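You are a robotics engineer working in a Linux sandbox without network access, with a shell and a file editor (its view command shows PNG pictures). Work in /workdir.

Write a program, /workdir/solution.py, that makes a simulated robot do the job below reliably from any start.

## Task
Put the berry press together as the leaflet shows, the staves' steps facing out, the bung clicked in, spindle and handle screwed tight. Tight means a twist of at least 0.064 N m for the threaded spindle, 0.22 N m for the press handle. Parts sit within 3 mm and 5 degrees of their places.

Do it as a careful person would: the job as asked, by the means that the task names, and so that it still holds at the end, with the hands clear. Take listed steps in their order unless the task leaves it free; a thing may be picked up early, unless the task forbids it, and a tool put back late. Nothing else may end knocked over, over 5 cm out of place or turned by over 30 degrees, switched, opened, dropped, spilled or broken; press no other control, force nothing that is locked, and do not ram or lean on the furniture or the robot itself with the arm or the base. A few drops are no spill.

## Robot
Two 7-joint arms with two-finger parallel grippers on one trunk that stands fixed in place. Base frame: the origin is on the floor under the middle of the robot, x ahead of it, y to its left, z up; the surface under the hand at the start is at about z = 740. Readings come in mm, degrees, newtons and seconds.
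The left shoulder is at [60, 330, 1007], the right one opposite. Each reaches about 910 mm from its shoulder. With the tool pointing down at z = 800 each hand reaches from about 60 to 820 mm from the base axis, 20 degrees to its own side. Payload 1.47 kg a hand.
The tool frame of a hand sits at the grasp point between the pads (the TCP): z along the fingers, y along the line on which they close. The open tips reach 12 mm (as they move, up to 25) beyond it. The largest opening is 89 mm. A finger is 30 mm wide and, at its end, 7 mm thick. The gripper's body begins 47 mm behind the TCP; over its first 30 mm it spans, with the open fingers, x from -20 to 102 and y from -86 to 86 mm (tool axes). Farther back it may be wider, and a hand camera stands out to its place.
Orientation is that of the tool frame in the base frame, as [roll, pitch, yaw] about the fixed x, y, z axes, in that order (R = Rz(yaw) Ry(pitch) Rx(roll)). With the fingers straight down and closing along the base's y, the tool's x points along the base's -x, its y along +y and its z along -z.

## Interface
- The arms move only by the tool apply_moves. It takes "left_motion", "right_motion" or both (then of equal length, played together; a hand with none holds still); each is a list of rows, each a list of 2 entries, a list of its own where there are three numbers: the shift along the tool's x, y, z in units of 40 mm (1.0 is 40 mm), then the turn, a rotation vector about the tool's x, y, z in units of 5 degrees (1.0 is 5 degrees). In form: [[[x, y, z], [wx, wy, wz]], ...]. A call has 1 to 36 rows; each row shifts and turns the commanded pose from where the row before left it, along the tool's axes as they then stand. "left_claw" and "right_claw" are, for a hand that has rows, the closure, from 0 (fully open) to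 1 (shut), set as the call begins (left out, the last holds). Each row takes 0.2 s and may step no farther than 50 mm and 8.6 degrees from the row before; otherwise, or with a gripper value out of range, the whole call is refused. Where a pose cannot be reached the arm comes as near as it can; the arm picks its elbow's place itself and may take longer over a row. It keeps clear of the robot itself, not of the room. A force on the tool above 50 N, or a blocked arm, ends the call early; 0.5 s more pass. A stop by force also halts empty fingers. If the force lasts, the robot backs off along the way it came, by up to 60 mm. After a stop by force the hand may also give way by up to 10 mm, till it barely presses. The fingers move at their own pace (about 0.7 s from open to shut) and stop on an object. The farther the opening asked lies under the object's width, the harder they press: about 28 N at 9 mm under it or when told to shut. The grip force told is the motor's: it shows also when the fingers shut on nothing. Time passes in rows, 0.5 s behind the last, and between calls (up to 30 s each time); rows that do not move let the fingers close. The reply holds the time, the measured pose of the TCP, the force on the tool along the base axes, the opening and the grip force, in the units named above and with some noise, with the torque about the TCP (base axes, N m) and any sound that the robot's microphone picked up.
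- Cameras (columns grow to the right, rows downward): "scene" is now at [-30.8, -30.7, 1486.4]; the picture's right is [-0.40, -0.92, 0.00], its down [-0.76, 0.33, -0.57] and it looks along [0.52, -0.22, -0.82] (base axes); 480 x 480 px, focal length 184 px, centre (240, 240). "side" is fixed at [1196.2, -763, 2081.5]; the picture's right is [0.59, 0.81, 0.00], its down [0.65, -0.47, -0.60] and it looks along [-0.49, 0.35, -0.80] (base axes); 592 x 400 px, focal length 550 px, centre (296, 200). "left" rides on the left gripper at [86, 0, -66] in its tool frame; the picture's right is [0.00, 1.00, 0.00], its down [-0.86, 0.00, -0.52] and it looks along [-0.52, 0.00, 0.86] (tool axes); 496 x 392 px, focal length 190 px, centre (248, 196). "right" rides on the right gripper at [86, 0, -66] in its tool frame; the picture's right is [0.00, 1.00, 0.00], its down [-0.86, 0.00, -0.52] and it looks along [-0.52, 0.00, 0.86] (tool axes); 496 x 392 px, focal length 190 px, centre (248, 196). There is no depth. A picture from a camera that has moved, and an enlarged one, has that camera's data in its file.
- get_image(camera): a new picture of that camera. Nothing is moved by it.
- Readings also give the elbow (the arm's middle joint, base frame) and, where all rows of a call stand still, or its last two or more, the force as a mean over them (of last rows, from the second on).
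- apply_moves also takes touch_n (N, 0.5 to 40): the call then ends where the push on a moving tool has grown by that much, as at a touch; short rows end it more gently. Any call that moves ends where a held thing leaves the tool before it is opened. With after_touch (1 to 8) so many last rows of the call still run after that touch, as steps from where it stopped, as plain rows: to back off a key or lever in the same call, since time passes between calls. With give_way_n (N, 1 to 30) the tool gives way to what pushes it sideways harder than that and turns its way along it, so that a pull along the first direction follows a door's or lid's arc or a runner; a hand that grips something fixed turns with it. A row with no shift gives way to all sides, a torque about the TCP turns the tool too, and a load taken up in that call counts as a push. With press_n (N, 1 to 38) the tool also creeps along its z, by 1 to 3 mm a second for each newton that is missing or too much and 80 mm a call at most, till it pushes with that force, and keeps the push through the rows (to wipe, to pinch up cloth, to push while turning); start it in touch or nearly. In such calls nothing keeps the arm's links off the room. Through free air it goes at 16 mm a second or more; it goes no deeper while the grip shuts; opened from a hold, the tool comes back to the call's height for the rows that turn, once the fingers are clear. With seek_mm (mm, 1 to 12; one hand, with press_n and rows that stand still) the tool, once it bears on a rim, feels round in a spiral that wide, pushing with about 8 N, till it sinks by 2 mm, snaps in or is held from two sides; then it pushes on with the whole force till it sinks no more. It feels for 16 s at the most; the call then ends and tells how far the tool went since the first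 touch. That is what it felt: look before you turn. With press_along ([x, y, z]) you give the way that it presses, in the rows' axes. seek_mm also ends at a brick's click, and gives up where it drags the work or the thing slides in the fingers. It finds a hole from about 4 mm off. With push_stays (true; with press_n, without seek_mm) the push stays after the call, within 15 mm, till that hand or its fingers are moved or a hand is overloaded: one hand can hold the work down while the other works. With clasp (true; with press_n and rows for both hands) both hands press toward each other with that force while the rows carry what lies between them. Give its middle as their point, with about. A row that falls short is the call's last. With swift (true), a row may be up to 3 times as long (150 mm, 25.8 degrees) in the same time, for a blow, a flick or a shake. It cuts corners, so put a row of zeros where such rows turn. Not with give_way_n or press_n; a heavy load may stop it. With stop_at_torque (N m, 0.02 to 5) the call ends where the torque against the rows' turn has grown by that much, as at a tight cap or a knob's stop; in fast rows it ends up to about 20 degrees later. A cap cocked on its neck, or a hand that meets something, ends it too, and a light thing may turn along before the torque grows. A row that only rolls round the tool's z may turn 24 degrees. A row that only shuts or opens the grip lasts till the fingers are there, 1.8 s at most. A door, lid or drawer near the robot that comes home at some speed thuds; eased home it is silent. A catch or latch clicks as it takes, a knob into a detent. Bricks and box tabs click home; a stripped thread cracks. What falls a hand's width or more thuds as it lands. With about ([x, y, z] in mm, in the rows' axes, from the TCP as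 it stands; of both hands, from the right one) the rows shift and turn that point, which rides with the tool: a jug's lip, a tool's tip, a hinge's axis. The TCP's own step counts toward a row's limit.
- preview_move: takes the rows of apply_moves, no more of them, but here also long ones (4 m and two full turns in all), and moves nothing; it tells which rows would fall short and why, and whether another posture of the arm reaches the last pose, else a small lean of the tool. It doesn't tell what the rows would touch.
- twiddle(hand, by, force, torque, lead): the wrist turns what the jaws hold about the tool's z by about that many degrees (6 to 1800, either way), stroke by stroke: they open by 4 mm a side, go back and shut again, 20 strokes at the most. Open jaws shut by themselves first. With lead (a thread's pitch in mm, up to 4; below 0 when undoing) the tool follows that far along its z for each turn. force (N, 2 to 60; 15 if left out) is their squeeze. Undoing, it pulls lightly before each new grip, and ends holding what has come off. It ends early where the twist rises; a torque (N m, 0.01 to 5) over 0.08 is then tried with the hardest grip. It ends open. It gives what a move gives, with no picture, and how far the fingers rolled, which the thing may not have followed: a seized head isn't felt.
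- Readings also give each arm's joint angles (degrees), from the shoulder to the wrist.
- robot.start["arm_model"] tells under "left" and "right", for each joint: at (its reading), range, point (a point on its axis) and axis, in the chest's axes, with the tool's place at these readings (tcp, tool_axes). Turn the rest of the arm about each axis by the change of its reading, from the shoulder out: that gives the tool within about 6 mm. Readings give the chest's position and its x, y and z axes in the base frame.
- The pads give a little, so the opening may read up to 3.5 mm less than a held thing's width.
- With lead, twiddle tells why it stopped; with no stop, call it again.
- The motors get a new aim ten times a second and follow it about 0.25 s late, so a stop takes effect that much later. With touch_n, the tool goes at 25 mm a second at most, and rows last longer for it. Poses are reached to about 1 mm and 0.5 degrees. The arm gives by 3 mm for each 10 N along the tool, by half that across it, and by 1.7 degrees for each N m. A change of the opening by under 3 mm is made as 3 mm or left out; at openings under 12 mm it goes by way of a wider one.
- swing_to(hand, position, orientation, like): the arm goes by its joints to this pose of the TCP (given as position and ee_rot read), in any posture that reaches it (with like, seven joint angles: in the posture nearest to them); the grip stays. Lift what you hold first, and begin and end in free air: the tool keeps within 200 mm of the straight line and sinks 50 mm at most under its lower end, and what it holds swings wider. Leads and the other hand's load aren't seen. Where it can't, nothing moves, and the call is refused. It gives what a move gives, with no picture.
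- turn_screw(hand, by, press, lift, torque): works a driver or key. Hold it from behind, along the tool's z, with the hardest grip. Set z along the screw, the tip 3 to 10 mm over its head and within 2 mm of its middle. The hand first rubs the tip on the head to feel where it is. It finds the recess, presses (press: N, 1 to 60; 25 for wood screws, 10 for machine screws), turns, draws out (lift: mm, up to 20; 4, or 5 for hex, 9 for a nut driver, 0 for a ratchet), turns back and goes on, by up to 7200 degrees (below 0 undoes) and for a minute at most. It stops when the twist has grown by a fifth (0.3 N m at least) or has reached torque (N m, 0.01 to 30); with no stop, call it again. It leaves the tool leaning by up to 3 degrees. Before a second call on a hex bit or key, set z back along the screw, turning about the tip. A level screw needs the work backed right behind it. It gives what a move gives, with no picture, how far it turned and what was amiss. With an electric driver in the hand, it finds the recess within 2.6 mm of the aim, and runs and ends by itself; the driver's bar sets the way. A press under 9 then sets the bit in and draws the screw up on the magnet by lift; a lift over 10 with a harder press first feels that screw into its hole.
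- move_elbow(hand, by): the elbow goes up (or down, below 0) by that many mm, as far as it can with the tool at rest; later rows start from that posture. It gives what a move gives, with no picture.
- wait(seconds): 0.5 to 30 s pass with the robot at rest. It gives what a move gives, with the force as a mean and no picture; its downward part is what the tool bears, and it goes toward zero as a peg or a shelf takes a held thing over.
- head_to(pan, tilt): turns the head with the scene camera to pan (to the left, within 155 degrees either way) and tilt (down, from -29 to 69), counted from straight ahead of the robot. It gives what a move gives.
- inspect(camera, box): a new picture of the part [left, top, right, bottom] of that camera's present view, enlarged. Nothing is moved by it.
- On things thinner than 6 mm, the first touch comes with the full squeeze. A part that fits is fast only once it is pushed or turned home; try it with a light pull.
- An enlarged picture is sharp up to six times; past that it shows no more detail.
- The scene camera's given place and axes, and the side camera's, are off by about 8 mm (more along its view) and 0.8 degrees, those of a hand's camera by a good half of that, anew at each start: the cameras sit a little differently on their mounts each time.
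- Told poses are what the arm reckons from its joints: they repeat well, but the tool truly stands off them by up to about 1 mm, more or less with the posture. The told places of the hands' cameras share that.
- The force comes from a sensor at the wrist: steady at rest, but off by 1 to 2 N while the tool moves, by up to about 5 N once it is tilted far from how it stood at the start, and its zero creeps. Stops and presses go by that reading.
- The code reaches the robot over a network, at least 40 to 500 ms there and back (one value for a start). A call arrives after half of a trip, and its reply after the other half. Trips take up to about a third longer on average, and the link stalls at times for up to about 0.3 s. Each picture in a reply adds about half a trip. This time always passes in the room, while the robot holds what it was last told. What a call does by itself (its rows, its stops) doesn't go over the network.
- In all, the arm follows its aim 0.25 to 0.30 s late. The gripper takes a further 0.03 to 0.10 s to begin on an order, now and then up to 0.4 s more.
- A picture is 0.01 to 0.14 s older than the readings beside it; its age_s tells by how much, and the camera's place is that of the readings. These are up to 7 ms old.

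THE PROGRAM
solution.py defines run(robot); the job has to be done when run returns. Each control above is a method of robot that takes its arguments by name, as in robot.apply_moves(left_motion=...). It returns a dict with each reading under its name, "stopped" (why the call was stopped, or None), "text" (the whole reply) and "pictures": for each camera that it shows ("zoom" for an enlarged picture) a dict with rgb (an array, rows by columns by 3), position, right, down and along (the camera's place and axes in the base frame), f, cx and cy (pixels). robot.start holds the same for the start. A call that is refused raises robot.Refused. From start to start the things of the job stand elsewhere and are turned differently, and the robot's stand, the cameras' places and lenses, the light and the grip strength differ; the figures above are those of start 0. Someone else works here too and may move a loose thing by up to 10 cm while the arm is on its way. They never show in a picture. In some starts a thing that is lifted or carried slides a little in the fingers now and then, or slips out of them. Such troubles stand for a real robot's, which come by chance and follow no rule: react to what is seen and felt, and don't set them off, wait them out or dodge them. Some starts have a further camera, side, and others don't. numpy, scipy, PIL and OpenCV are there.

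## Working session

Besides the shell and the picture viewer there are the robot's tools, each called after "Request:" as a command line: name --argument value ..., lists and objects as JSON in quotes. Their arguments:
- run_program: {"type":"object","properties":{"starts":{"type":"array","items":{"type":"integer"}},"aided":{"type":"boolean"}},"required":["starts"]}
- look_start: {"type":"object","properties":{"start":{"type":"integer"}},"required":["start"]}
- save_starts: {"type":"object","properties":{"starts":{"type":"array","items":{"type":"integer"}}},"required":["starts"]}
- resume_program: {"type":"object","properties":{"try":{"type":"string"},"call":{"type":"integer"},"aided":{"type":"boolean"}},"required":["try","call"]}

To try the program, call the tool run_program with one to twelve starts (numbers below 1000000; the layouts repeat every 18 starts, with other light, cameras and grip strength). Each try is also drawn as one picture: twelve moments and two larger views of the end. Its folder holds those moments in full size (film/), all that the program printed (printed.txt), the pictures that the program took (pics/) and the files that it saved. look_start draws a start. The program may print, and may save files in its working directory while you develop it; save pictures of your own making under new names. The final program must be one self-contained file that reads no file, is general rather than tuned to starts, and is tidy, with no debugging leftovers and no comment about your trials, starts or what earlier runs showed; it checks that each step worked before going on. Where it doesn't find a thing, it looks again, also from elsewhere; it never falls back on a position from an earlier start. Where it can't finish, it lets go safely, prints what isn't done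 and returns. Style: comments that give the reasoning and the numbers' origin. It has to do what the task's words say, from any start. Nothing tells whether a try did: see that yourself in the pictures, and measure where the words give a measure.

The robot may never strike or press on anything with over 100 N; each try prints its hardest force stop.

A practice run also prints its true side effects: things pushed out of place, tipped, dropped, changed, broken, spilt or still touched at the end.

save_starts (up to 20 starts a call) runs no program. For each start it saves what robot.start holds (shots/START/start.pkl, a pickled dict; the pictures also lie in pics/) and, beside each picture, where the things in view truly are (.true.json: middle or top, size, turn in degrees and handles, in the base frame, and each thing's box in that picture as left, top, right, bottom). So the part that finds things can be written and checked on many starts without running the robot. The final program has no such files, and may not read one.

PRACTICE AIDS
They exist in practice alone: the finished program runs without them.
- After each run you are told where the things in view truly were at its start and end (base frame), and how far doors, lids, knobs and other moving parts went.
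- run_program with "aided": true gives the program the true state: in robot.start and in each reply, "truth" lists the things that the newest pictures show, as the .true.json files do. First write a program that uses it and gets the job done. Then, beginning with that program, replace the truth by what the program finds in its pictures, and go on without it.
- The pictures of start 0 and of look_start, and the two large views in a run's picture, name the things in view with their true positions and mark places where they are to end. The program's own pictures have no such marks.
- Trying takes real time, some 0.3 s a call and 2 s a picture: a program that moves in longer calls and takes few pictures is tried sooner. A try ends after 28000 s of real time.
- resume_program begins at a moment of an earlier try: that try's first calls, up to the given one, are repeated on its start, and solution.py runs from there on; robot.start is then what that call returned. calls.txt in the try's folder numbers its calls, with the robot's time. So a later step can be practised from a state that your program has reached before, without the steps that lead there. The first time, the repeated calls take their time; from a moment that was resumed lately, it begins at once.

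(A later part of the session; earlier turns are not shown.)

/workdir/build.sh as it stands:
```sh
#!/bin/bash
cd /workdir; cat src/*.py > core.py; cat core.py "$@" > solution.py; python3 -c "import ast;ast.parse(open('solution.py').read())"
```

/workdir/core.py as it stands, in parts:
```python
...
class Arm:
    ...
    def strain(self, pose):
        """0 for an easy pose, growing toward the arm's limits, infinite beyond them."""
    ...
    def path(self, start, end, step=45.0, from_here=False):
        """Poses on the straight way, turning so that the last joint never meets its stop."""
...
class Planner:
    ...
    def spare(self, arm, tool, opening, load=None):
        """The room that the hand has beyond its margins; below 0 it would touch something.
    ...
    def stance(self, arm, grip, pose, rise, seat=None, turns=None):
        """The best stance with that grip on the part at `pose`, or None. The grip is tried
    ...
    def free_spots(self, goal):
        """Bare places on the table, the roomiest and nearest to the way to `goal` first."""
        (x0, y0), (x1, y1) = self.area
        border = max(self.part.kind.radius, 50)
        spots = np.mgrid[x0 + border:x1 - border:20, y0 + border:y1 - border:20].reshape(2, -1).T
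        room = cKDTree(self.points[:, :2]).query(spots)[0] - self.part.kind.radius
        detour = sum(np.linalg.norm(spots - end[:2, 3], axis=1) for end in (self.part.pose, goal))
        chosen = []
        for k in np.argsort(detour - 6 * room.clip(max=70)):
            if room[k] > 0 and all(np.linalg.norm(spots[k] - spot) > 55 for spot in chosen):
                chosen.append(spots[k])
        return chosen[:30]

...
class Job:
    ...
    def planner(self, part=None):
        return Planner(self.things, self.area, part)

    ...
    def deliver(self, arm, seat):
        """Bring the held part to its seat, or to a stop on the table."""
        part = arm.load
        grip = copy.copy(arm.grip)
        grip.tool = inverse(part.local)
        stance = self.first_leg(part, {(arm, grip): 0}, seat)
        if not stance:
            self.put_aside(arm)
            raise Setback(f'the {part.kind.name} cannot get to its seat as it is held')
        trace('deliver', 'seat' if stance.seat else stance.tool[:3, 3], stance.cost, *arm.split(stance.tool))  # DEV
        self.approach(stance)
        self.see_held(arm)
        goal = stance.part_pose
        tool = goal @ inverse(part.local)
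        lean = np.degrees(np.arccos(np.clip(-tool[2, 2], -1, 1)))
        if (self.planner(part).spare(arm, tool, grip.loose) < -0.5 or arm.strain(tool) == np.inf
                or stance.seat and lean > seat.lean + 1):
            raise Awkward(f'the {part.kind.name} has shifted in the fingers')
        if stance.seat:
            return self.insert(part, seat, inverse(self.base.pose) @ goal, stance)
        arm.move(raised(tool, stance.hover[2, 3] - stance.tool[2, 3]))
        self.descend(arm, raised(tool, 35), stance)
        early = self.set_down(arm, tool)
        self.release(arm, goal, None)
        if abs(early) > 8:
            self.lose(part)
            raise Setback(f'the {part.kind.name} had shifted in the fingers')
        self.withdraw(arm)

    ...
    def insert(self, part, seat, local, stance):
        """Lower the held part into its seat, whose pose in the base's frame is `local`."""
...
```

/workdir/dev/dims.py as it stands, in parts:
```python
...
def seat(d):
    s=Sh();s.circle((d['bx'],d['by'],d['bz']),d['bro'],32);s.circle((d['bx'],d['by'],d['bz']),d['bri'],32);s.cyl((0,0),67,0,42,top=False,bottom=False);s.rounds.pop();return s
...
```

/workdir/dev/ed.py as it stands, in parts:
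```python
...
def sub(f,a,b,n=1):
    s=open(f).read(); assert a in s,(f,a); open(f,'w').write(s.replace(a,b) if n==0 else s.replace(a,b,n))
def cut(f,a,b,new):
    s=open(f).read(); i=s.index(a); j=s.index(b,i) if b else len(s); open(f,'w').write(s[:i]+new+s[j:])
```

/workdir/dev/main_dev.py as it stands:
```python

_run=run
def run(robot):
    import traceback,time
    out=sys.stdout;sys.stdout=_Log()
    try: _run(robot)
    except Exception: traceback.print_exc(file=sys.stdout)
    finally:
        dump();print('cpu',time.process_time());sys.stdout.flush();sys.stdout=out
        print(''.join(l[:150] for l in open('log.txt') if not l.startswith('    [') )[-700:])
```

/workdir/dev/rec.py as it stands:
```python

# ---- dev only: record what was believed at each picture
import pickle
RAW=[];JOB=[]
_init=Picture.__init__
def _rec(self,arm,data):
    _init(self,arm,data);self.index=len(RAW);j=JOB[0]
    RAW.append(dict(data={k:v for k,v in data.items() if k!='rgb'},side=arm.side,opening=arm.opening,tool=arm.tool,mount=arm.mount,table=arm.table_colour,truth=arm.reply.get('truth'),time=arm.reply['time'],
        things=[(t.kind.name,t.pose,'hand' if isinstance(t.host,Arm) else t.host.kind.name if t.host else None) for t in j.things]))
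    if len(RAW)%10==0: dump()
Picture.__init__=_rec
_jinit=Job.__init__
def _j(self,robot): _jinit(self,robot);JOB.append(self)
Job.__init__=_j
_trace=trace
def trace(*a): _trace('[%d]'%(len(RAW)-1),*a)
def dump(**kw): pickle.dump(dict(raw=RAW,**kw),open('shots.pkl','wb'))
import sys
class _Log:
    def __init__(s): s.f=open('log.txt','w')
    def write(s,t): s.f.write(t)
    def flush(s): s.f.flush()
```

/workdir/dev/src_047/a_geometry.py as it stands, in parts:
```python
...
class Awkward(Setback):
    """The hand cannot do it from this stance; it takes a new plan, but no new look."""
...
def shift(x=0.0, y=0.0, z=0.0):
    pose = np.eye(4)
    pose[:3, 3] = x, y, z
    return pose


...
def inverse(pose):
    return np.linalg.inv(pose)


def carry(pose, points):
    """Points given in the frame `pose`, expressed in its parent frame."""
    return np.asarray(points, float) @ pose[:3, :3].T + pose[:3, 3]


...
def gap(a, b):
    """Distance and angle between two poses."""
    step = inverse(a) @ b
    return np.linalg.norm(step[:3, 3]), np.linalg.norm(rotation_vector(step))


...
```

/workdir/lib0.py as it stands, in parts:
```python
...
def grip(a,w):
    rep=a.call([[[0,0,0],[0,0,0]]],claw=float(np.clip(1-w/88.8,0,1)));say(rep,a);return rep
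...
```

```bash
cd /workdir; python3 - <<'E'
import sys; sys.path.insert(0,'dev')
from ed import *
sub(E,'''        """Bare places on the table, the roomiest and nearest to the way to `goal` first."""
''','''        """Bare places on the table, the roomiest and nearest to the way to `goal` first. Those
        near an edge are put off: a part that slips out of the fingers can bounce 150 mm."""
''')
sub(E,'''        chosen = []
        for k in np.argsort(detour - 6 * room.clip(max=70)):
''','''        inland = np.minimum(spots - (x0, y0), (x1, y1) - spots).min(1)
        chosen = []
        for k in np.argsort(detour - 6 * room.clip(max=70) - 4 * inland.clip(max=150)):
''')
cut(F,'''        goal = stance.part_pose
        tool = goal @ inverse(part.local)
''','''            raise Awkward(f'the {part.kind.name} has shifted in the fingers')
''','''        goal, planner = stance.part_pose, self.planner(part)
        tools = [goal @ inverse(part.local)]
        # On the table a slight lean may stay: even a stave rights itself from 9 degrees.
        if not stance.seat and gap(tools[0], stance.tool)[1] < 5:
            miss = carry(goal - stance.tool @ part.local, part.kind.middle)
            tools.append(shift(*miss) @ stance.tool)
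        tool = next((tool for tool in tools if planner.spare(arm, tool, grip.loose) > -0.5
                     and arm.strain(tool) < np.inf), None)
        if tool is None or stance.seat and -tool[2, 2] < np.cos(np.radians(seat.lean + 1)):
''')
E
grep -n "def carry" -A6 src/a_geometry.py; grep -n "def gap" -A8 src/a_geometry.py; ./build.sh; (V=1 python3 dev/mock.py 1 2 3 5 6 > /tmp/a1.txt &  V=1 python3 dev/mock.py 7 8 9 12 13 > /tmp/a2.txt; wait); cat /tmp/a1.txt /tmp/a2.txt > /tmp/after.txt; grep "deliver \[\|^start\|Setb\|Giv" /tmp/after.txt | sed 's/ *deliver \[ *//' | awk '/^start|Setb|Giv/{print; next}{printf "%d ", $1}'; diff <(grep pick /tmp/before.txt) <(grep pick /tmp/after.txt) | cut -c1-150
```

```text
55:def carry(pose, points):
56-    """Points given in the frame `pose`, expressed in its parent frame."""
57-    return np.asarray(points, float) @ pose[:3, :3].T + pose[:3, 3]
58-
59-
60-def rotation_vector(pose):
61-    return Rotation.from_matrix(pose[:3, :3]).as_rotvec(degrees=True)
64:def gap(a, b):
65-    """Distance and angle between two poses."""
66-    step = inverse(a) @ b
67-    return np.linalg.norm(step[:3, 3]), np.linalg.norm(rotation_vector(step))
68-
69-
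70-def raised(pose, height):
71-    return shift(z=height) @ pose
72-
355 375 555 start 1 calls 461 time 750 cpu 19
456 461 461 456 start 2 calls 484 time 789 cpu 21
348 410 410 410 start 3 calls 487 time 798 cpu 6
400 412 406 start 5 calls 467 time 771 cpu 4
516 527 527 527 527 532 532 532 532 532 526 start 6 calls 627 time 1051 cpu 8
327 491 491 491 491 491 start 7 calls 527 time 867 cpu 7
426 451 451 426 start 8 calls 486 time 785 cpu 6
431 478 437 477 477 482 482 442 482 482 496 start 9 calls 623 time 1048 cpu 12
475 455 557 461 458 461 461 461 461 445 start 12 calls 596 time 1001 cpu 24
595 601 598 441 start 13 calls 479 time 786 cpu 24
1,3c1,3
<     pick bung [ 382.68 -385.55  748.55] right grip 6 cost 2.22 24.42 [ 535.7  -403.49  766.82] yaw [0. 0. 0.] 136.08
<     pick bung [ 535.7  -403.49  748.55] right grip 5 cost 3.01 10.98 [ 375.6  -418.16  783.52] yaw [ 47.63 -27.5    0.  ] 251.67
<     pick bung [ 355.7  -423.49  758.  ] right grip 0 cost 0.01 0.5 direct yaw [0. 0. 0.] 182.55
---
>     pick bung [ 382.68 -385.55  748.55] right grip 6 cost 2.22 24.28 [ 355.7  -343.49  766.82] yaw [0. 0. 0.] 136.08
>     pick bung [ 355.7  -343.49  748.55] right grip 5 cost 2.49 10.67 [ 375.6  -368.82  783.52] yaw [55. -0.  0.] 277.52
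>     pick bung [ 355.7  -363.49  758.  ] right grip 0 cost 0.03 0.5 direct yaw [-0. -0. -0.] 186.46
22,24c22,24
<     pick bung [332.24 -53.87 748.55] right grip 11 cost 2.13 23.18 [356.28  35.77 766.82] yaw [-0.  0.  0.] 154.37
<     pick bung [356.28  35.77 748.55] left grip 5 cost 2.39 10.84 [350.95  15.88 783.52] yaw [-47.63  27.5    0.  ] 101.37
<     pick bung [356.28  35.77 758.  ] right grip 0 cost 0.03 0.52 direct yaw [-0.  0.  0.] 174.01
---
>     pick bung [332.24 -53.87 748.55] left grip 6 cost 2.53 23.63 [ 456.28 -164.23  766.82] yaw [ 0. -0.  0.] 74.44
>     pick bung [ 456.28 -164.23  748.55] left grip 5 cost 2.11 11.11 [ 461.72 -118.79  783.52] yaw [-27.5  -47.63  -0.  ] 202.15
>     pick bung [ 476.28 -104.23  758.  ] right grip 0 cost 0.16 0.52 direct yaw [-0. -0. -0.] 211.53
36,37c36,37
<     pick stave [604.71 130.77 798.3 ] left grip 0 cost 0.28 10.27 [401.93  97.32 853.  ] yaw [0. 0. 0.] 124.79
<     pick stave [400.43  99.92 792.3 ] right grip 0 cost 0.11 1.84 direct yaw [-0.  0.  0.] 158.67
---
>     pick stave [604.71 130.77 798.3 ] left grip 0 cost 0.28 10.73 [461.93  77.32 853.  ] yaw [0. 0. 0.] 124.79
>     pick stave [460.43  79.92 792.3 ] right grip 0 cost 0.08 1.84 direct yaw [-0.  0.  0.] 164.62
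40,41c40,41
<     pick block [616.69 259.59 756.9 ] left grip 0 cost 0.1 9.12 [436.28  -4.23 780.02] yaw [0. 0. 0.] 160.8
<     pick block [436.28  -4.23 756.9 ] right grip 0 cost 0.35 0.41 direct yaw [0. 0. 0.] 109.12
---
>     pick block [616.69 259.59 756.9 ] left grip 0 cost 0.1 9.01 [456.28 -24.23 780.02] yaw [0. 0. 0.] 160.8
>     pick block [456.28 -24.23 756.9 ] right grip 0 cost 0.34 0.41 direct yaw [0. 0. 0.] 112.35
44,45c44,45
<     pick bung [ 350.11 -223.99  748.55] left grip 5 cost 2.22 11.07 [ 328.98 -213.48  783.52] yaw [-18.1  -51.94  -0.  ] 224.8
<     pick bung [ 346.82 -203.18  758.  ] right grip 0 cost 0.03 0.51 direct yaw [-0.  0.  0.] 186.15
---
>     pick bung [ 350.11 -223.99  748.55] left grip 5 cost 2.22 11.29 [ 348.98 -213.48  783.52] yaw [-18.1  -51.94  -0.  ] 224.8
>     pick bung [ 366.82 -203.18  758.  ] right grip 0 cost 0.04 0.51 direct yaw [-0.  0.  0.] 172.54
55c55
<     pick stave [590.76  89.35 798.3 ] left grip 0 cost 0.55 13.23 [410.96 237.96 853.  ] yaw [-0.  0.  0.] 289.49
---
>     pick stave [590.76  89.35 798.3 ] left grip 0 cost 0.55 13.13 [410.96 237.96 853.  ] yaw [-0.  0.  0.] 289.49
57,58c57,58
<     pick stave [545.45 147.35 798.3 ] left grip 89 cost 0.37 10.76 [353.96 200.96 853.  ] yaw [ 0. -0.  0.] 105.73
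<     pick stave [350.96 200.96 792.3 ] right grip 0 cost 0.14 1.64 direct yaw [-0.  0.  0.] 208.97
---
>     pick stave [545.45 147.35 798.3 ] left grip 0 cost 0.53 12.71 [410.96 237.96 853.  ] yaw [-0.  0.  0.] 285.73
>     pick stave [410.96 240.96 792.3 ] right grip 0 cost 2.7 1.64 direct yaw [0. 0. 0.] 121.71
66,67c66,67
<     pick bung [464.59  -6.92 748.55] left grip 5 cost 2.07 10.9 [331.49 -88.5  783.52] yaw [-43.63 -33.49  -0.  ] 166.65
<     pick bung [346.06 -73.94 758.  ] right grip 0 cost 0.02 0.5 direct yaw [-0.  0.  0.] 183.17
---
>     pick bung [464.59  -6.92 748.55] left grip 5 cost 2.07 10.81 [400.73   6.17 783.52] yaw [-43.63 -33.49  -0.  ] 166.65
>     pick bung [406.06  26.06 758.  ] right grip 0 cost 0.0 0.5 direct yaw [0. 0. 0.] 179.18
79,80c79,80
<     pick stave [594.99 118.63 798.3 ] left grip 89 cost 0.35 10.33 [392.8   68.71 853.  ] yaw [ 0. -0.  0.] 110.04
<     pick stave [390.21  70.21 792.3 ] right grip 0 cost 0.05 1.87 direct yaw [-0.  0.  0.] 189.85
---
>     pick stave [594.99 118.63 798.3 ] left grip 89 cost 0.35 10.34 [412.8   48.71 853.  ] yaw [ 0. -0.  0.] 110.04
>     pick stave [410.21  50.21 792.3 ] right grip 0 cost 0.06 1.87 direct yaw [-0.  0.  0.] 192.97
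83c83
<     pick block [710.11  49.12 756.9 ] left grip 1 cost 3.34 12.17 [406.04 -53.93 783.31] yaw [  7.03 -13.25   0.  ] 231.3
---
>     pick block [710.11  49.12 756.9 ] left grip 1 cost 3.34 12.07 [406.04 -53.93 783.31] yaw [  7.03 -13.25   0.  ] 231.3
87,88c87,88
<     pick bung [ 402.69 -147.6   748.55] left grip 5 cost 2.06 10.93 [ 391.83 -156.96  783.52] yaw [-37.35 -40.38  -0.  ] 192.09
<     pick bung [ 406.4  -142.39  758.  ] right grip 0 cost 0.01 0.53 direct yaw [-0.  0.  0.] 181.56
---
>     pick bung [ 402.69 -147.6   748.55] left grip 5 cost 2.06 11.14 [516.1   19.77 783.52] yaw [-37.35 -40.38  -0.  ] 192.09
>     pick bung [526.4   37.61 758.  ] right grip 0 cost 0.18 0.53 direct yaw [-0.  0.  0.] 216.76
92c92
<     pick stave [624.59 126.06 798.3 ] left grip 0 cost 0.3 10.86 [527.95  40.25 853.  ] yaw [0. 0. 0.] 119.56
---
>     pick stave [624.59 126.06 798.3 ] left grip 0 cost 0.3 10.76 [527.95  40.25 853.  ] yaw [0. 0. 0.] 119.56
94c94
<     pick stave [682.86  81.11 798.3 ] left grip 0 cost 2.75 10.46 [527.54  41.75 853.  ] yaw [0. 0. 0.] 121.47
---
>     pick stave [682.86  81.11 798.3 ] left grip 0 cost 2.75 10.26 [527.54  41.75 853.  ] yaw [0. 0. 0.] 121.47
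96c96
<     pick stave [615.63 179.31 798.3 ] left grip 0 cost 0.33 10.5 [527.54  41.75 853.  ] yaw [0. 0. 0.] 114.85
---
>     pick stave [615.63 179.31 798.3 ] left grip 0 cost 0.33 10.2 [527.54  41.75 853.  ] yaw [0. 0. 0.] 114.85
98c98
<     pick stave [673.9  134.36 798.3 ] left grip 0 cost 0.31 10.77 [527.54  41.75 853.  ] yaw [0. 0. 0.] 117.35
---
>     pick stave [673.9  134.36 798.3 ] left grip 0 cost 0.31 10.47 [527.54  41.75 853.  ] yaw [0. 0. 0.] 117.35
100c100
<     pick stave [606.67 232.56 798.3 ] left grip 0 cost 0.35 11.24 [532.04  39.16 853.  ] yaw [0. 0. 0.] 109.77
---
>     pick stave [606.67 232.56 798.3 ] left grip 0 cost 0.35 10.84 [532.04  39.16 853.  ] yaw [0. 0. 0.] 109.77
102c102
<     pick stave [664.93 187.61 798.3 ] left grip 0 cost 0.34 11.12 [532.04  39.16 853.  ] yaw [0. 0. 0.] 112.91
---
>     pick stave [664.93 187.61 798.3 ] left grip 0 cost 0.34 10.72 [532.04  39.16 853.  ] yaw [0. 0. 0.] 112.91
104c104
<     pick stave [597.7  285.81 798.3 ] left grip 0 cost 0.38 10.88 [532.04  39.16 853.  ] yaw [0. 0. 0.] 104.33
---
>     pick stave [597.7  285.81 798.3 ] left grip 0 cost 0.38 10.48 [532.04  39.16 853.  ] yaw [0. 0. 0.] 104.33
106c106
<     pick stave [655.97 240.86 798.3 ] left grip 0 cost 0.36 10.35 [532.04  39.16 853.  ] yaw [0. 0. 0.] 108.15
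---
>     pick stave [655.97 240.86 798.3 ] left grip 0 cost 0.36 9.95 [532.04  39.16 853.  ] yaw [0. 0. 0.] 108.15
108c108
<     pick stave [647.01 294.11 798.3 ] left grip 0 cost 0.38 10.64 [532.04  39.16 853.  ] yaw [0. 0. 0.] 103.12
---
>     pick stave [647.01 294.11 798.3 ] left grip 0 cost 0.38 10.14 [532.04  39.16 853.  ] yaw [0. 0. 0.] 103.12
112,113c112,113
<     pick block [488.48 225.64 756.9 ] left grip 0 cost 0.03 8.83 [406.4  237.61 780.02] yaw [0. 0. 0.] 174.35
<     pick block [406.4  237.61 756.9 ] right grip 0 cost 0.29 0.37 direct yaw [0. 0. 0.] 121.39
---
>     pick block [488.48 225.64 756.9 ] left grip 0 cost 0.03 8.72 [526.4   57.61 780.02] yaw [0. 0. 0.] 174.35
>     pick block [526.4   57.61 756.9 ] right grip 0 cost 0.2 0.37 direct yaw [0. 0. 0.] 140.27
116,117c116,117
<     pick bung [ 324.93 -158.6   748.55] left grip 5 cost 4.11 10.85 [ 300.47 -143.16  783.52] yaw [-54.14  -9.71  -0.  ] 160.83
<     pick bung [ 305.8  -123.27  758.  ] right grip 0 cost 0.02 0.51 direct yaw [-0.  0.  0.] 184.93
---
>     pick bung [ 324.93 -158.6   748.55] left grip 5 cost 4.11 10.98 [ 327.96 -213.56  783.52] yaw [-54.14  -9.71  -0.  ] 160.83
>     pick bung [ 345.8  -203.27  758.  ] right grip 0 cost 0.03 0.51 direct yaw [-0.  0.  0.] 186.09
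125c125
<     pick stave [596.04 167.59 798.3 ] left grip 0 cost 0.36 10.97 [491.45  58.28 853.  ] yaw [0. 0. 0.] 108.01
---
>     pick stave [596.04 167.59 798.3 ] left grip 0 cost 0.36 10.87 [491.45  58.28 853.  ] yaw [0. 0. 0.] 108.01
127c127
<     pick stave [647.04 114.53 798.3 ] left grip 0 cost 0.34 10.76 [491.45  38.28 853.  ] yaw [0. 0. 0.] 111.32
---
>     pick stave [647.04 114.53 798.3 ] left grip 0 cost 0.34 10.66 [491.45  38.28 853.  ] yaw [0. 0. 0.] 111.32
131c131
<     pick stave [646.03 168.52 798.3 ] left grip 0 cost 0.37 10.05 [491.45  58.28 853.  ] yaw [0. 0. 0.] 106.55
---
>     pick stave [646.03 168.52 798.3 ] left grip 0 cost 0.37 9.95 [491.45  58.28 853.  ] yaw [0. 0. 0.] 106.55
133,134c133,134
<     pick stave [645.03 222.51 798.3 ] left grip 0 cost 0.39 12.89 [469.95 197.88 853.  ] yaw [0. 0. 0.] 101.53
<     pick stave [469.95 200.88 792.3 ] right grip 0 cost 2.73 1.77 direct yaw [0. 0. 0.] 127.83
---
>     pick stave [645.03 222.51 798.3 ] left grip 0 cost 0.39 10.34 [491.45  58.28 853.  ] yaw [0. 0. 0.] 101.53
>     pick stave [489.95  60.88 792.3 ] right grip 0 cost 0.06 1.77 direct yaw [-0.  0.  0.] 168.01
140,141c140,141
<     pick bung [293.43 -75.29 748.55] right grip 5 cost 2.44 11.19 [ 363.88 -302.61  783.52] yaw [-31.94 -44.77  -0.  ] 92.77
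<     pick bung [ 346.04 -292.31  758.  ] right grip 0 cost 0.3 0.52 direct yaw [-0.  0.  0.] 187.49
---
>     pick bung [293.43 -75.29 748.55] right grip 5 cost 2.44 10.69 [ 426.64 -372.31  783.52] yaw [-31.94 -44.77  -0.  ] 92.77
>     pick bung [ 406.04 -372.31  758.  ] right grip 0 cost 0.03 0.52 direct yaw [0. 0. 0.] 186.97
162,163c162,163
<     pick bung [418.26  65.61 748.55] right grip 5 cost 2.4 10.82 [391.23  97.61 783.52] yaw [-27.84 -47.44  -0.  ] 99.05
<     pick bung [396.57  77.72 758.  ] right grip 0 cost 0.03 0.53 direct yaw [-0.  0.  0.] 174.54
---
>     pick bung [418.26  65.61 748.55] right grip 5 cost 2.4 10.92 [431.23  77.61 783.52] yaw [-27.84 -47.44  -0.  ] 99.05
>     pick bung [436.57  57.72 758.  ] right grip 0 cost 0.0 0.53 direct yaw [-0.  0.  0.] 179.16
167,184c167,184
<     pick stave [631.8   95.57 798.3 ] left grip 0 cost 0.29 10.65 [358.11 100.36 853.  ] yaw [0. 0. 0.] 122.22
<     pick stave [360.71 101.86 792.3 ] right grip 89 cost 0.32 1.81 direct yaw [-0. -0. -0.] 244.71
<     pick stave [690.25  50.85 798.3 ] right grip 7 cost 6.09 12.7 [ 417.71 -355.19  845.3 ] yaw [34.49  5.94  0.  ] 69.8
<     pick stave [ 420.71 -338.14  792.3 ] right grip 89 cost 0.46 1.62 direct yaw [-0.  0.  0.] 271.3
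<     pick stave [622.63 148.79 798.3 ] left grip 0 cost 0.31 10.18 [358.11 100.36 853.  ] yaw [0. 0. 0.] 117.77
<     pick stave [360.71 101.86 792.3 ] right grip 89 cost 0.32 1.65 direct yaw [-0. -0. -0.] 244.71
<     pick stave [681.08 104.06 798.3 ] left grip 0 cost 1.83 10.75 [358.11 100.36 853.  ] yaw [0. 0. 0.] 119.9
<     pick stave [360.71 101.86 792.3 ] right grip 89 cost 0.32 1.82 direct yaw [-0. -0. -0.] 244.71
<     pick stave [613.46 202.   798.3 ] left grip 0 cost 0.34 11.03 [383.31 180.36 853.  ] yaw [0. 0. 0.] 112.92
<     pick stave [380.71 181.86 792.3 ] right grip 0 cost 0.01 2.0 direct yaw [-0.  0.  0.] 182.35
<     pick stave [671.91 157.28 798.3 ] left grip 0 cost 0.32 11.19 [382.21 179.26 853.  ] yaw [0. 0. 0.] 115.66
<     pick stave [380.71 181.86 792.3 ] right grip 0 cost 0.14 1.84 direct yaw [-0.  0.  0.] 152.32
<     pick stave [604.29 255.22 798.3 ] left grip 0 cost 0.36 10.56 [382.21 179.26 853.  ] yaw [0. 0. 0.] 107.69
<     pick stave [380.71 181.86 792.3 ] right grip 0 cost 0.14 1.67 direct yaw [-0.  0.  0.] 152.32
<     pick stave [662.74 210.49 798.3 ] left grip 0 cost 0.34 10.21 [382.21 179.26 853.  ] yaw [0. 0. 0.] 111.09
<     pick stave [380.71 181.86 792.3 ] right grip 0 cost 0.14 1.59 direct yaw [-0.  0.  0.] 152.32
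<     pick stave [653.57 263.71 798.3 ] left grip 0 cost 0.37 10.2 [382.21 179.26 853.  ] yaw [0. 0. 0.] 106.23
<     pick stave [380.71 181.86 792.3 ] right grip 0 cost 0.14 1.78 direct yaw [-0.  0.  0.] 152.32
---
>     pick stave [631.8   95.57 798.3 ] left grip 0 cost 0.29 10.94 [478.11   0.36 853.  ] yaw [0. 0. 0.] 122.22
>     pick stave [480.71   1.86 792.3 ] right grip 89 cost 0.41 1.81 direct yaw [-0. -0. -0.] 261.69
>     pick stave [690.25  50.85 798.3 ] right grip 7 cost 6.09 12.7 [ 437.71 -355.19  845.3 ] yaw [34.49  5.94  0.  ] 69.8
>     pick stave [ 440.71 -338.14  792.3 ] right grip 89 cost 0.46 1.62 direct yaw [-0.  0.  0.] 271.23
>     pick stave [622.63 148.79 798.3 ] left grip 0 cost 0.31 10.26 [477.71   1.86 853.  ] yaw [0. 0. 0.] 117.77
>     pick stave [480.71   1.86 792.3 ] right grip 89 cost 0.26 1.65 direct yaw [-0.  0.  0.] 231.53
>     pick stave [681.08 104.06 798.3 ] left grip 0 cost 1.83 11.13 [477.71   1.86 853.  ] yaw [0. 0. 0.] 119.9
>     pick stave [480.71   1.86 792.3 ] right grip 89 cost 0.26 1.82 direct yaw [-0.  0.  0.] 231.53
>     pick stave [613.46 202.   798.3 ] left grip 0 cost 0.34 11.38 [482.21  -0.74 853.  ] yaw [0. 0. 0.] 112.92
>     pick stave [480.71   1.86 792.3 ] right grip 0 cost 0.04 2.0 direct yaw [-0.  0.  0.] 172.05
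>     pick stave [671.91 157.28 798.3 ] left grip 0 cost 0.32 11.26 [482.21  -0.74 853.  ] yaw [0. 0. 0.] 115.66
>     pick stave [480.71   1.86 792.3 ] right grip 0 cost 0.04 1.84 direct yaw [-0.  0.  0.] 172.05
>     pick stave [604.29 255.22 798.3 ] left grip 0 cost 0.36 10.92 [442.21 179.26 853.  ] yaw [0. 0. 0.] 107.69
>     pick stave [440.71 181.86 792.3 ] right grip 0 cost 0.12 1.67 direct yaw [-0.  0.  0.] 156.89
>     pick stave [662.74 210.49 798.3 ] left grip 0 cost 0.34 10.27 [482.21  -0.74 853.  ] yaw [0. 0. 0.] 111.09
>     pick stave [480.71   1.86 792.3 ] right grip 0 cost 0.04 1.59 direct yaw [-0.  0.  0.] 172.05
>     pick stave [653.57 263.71 798.3 ] left grip 0 cost 0.37 10.46 [482.21  -0.74 853.  ] yaw [0. 0. 0.] 106.23
>     pick stave [480.71   1.86 792.3 ] right grip 0 cost 0.04 1.78 direct yaw [-0.  0.  0.] 172.05
191,193c191,193
<     pick bung [495.49  46.33 748.55] left grip 8 cost 8.96 26.33 [475.96 -52.07 770.1 ] yaw [  3.18 -14.66   0.  ] 45.33
<     pick bung [475.88 -52.07 748.55] left grip 5 cost 2.22 11.03 [450.54 -11.97 783.52] yaw [ -0. -55.  -0.] 224.39
<     pick bung [455.88   7.93 758.  ] right grip 0 cost 0.1 0.51 direct yaw [-0.  0.  0.] 199.52
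---
>     pick bung [495.49  46.33 748.55] left grip 8 cost 8.96 26.49 [475.96 -52.07 770.1 ] yaw [  3.18 -14.66   0.  ] 45.33
>     pick bung [475.88 -52.07 748.55] right grip 5 cost 2.18 11.0 [455.88 -71.48 783.52] yaw [ -0. -55.  -0.] 144.55
>     pick bung [455.88 -92.07 758.  ] right grip 0 cost 0.01 0.51 direct yaw [-0.  0.  0.] 178.99
203c203
<     pick stave [630.47 115.04 798.3 ] left grip 89 cost 0.4 10.7 [458.52  14.67 853.  ] yaw [ 0. -0.  0.] 100.32
---
>     pick stave [630.47 115.04 798.3 ] left grip 89 cost 0.4 10.6 [458.52  14.67 853.  ] yaw [ 0. -0.  0.] 100.32
205c205
<     pick stave [590.9  177.09 798.3 ] left grip 0 cost 0.48 10.51 [461.52   9.47 853.  ] yaw [-0.  0.  0.] 275.76
---
>     pick stave [590.9  177.09 798.3 ] left grip 0 cost 0.48 10.31 [461.52   9.47 853.  ] yaw [-0.  0.  0.] 275.76
207c207
<     pick stave [640.1  168.17 798.3 ] left grip 0 cost 0.48 10.72 [461.52   9.47 853.  ] yaw [-0.  0.  0.] 275.29
---
>     pick stave [640.1  168.17 798.3 ] left grip 0 cost 0.48 10.52 [461.52   9.47 853.  ] yaw [-0.  0.  0.] 275.29
209c209
<     pick stave [600.53 230.22 798.3 ] left grip 0 cost 0.45 10.96 [461.52   9.47 853.  ] yaw [-0.  0.  0.] 270.18
---
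>     pick stave [600.53 230.22 798.3 ] left grip 0 cost 0.45 10.56 [461.52   9.47 853.  ] yaw [-0.  0.  0.] 270.18
211c211
<     pick stave [649.73 221.3  798.3 ] left grip 0 cost 0.45 10.91 [461.52   9.47 853.  ] yaw [-0.  0.  0.] 270.17
---
>     pick stave [649.73 221.3  798.3 ] left grip 0 cost 0.45 10.31 [461.52   9.47 853.  ] yaw [-0.  0.  0.] 270.17
213,214c213,214
<     pick hoop [ 787.88 -522.43  748.45] right grip 15 cost 6.78 13.7 [ 685.62 -543.67  766.85] yaw [ 0. -0.  0.] 94.25
<     pick hoop [ 714.77 -493.18  748.45] right grip 0 cost 0.09 2.15 direct yaw [0. 0. 0.] 161.94
---
>     pick hoop [ 787.88 -522.43  748.45] right grip 15 cost 6.78 13.56 [ 445.62 -503.67  766.85] yaw [ 0. -0.  0.] 94.25
>     pick hoop [ 474.77 -453.18  748.45] right grip 0 cost 0.08 2.15 direct yaw [0. 0. 0.] 163.63
219c219
<     pick bung [552.25 -46.63 748.55] left grip 13 cost 5.23 27.34 [595.75   6.8  770.1 ] yaw [-2.33 14.82  0.  ] 226.36
---
>     pick bung [552.25 -46.63 748.55] left grip 13 cost 5.23 27.14 [595.75   6.8  770.1 ] yaw [-2.33 14.82  0.  ] 226.36
233,234c233,234
<     pick stave [468.84 241.87 798.3 ] left grip 0 cost 0.35 12.64 [262.49 229.53 853.  ] yaw [0. 0. 0.] 109.77
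<     pick stave [259.89 231.03 792.3 ] right grip 0 cost 0.05 1.79 direct yaw [-0.  0.  0.] 169.89
---
>     pick stave [468.84 241.87 798.3 ] left grip 0 cost 0.35 13.45 [598.39  68.43 853.  ] yaw [0. 0. 0.] 109.77
>     pick stave [599.89  71.03 792.3 ] right grip 0 cost 2.94 1.79 direct yaw [0. 0. 0.] 113.5
236,237c236,237
<     pick block [ 277.13 -270.97  756.9 ] left grip 0 cost 0.52 15.51 [ 315.75 -273.12  780.02] yaw [ 0. -0.  0.] 75.68
<     pick block [ 315.75 -273.12  756.9 ] right grip 5 cost 3.92 3.15 direct yaw [0. 0. 0.] 107.46
---
>     pick block [ 277.13 -270.97  756.9 ] right grip 15 cost 2.41 15.6 [ 441.81 -423.63  777.57] yaw [-34.84  -3.38  -0.  ] 257.32
>     pick block [ 435.75 -413.12  756.9 ] right grip 5 cost 2.21 3.15 direct yaw [-0.  0.  0.] 222.47
```

```bash
cd /workdir; ./final.sh; ./build.sh dev/rec.py dev/main_dev.py; rm -rf dev/src_049; cp -r src dev/src_049; df -h /workdir | tail -1
```

```text
2416 lines []
/dev/vda        252G  4.9G   77G   6% /
```

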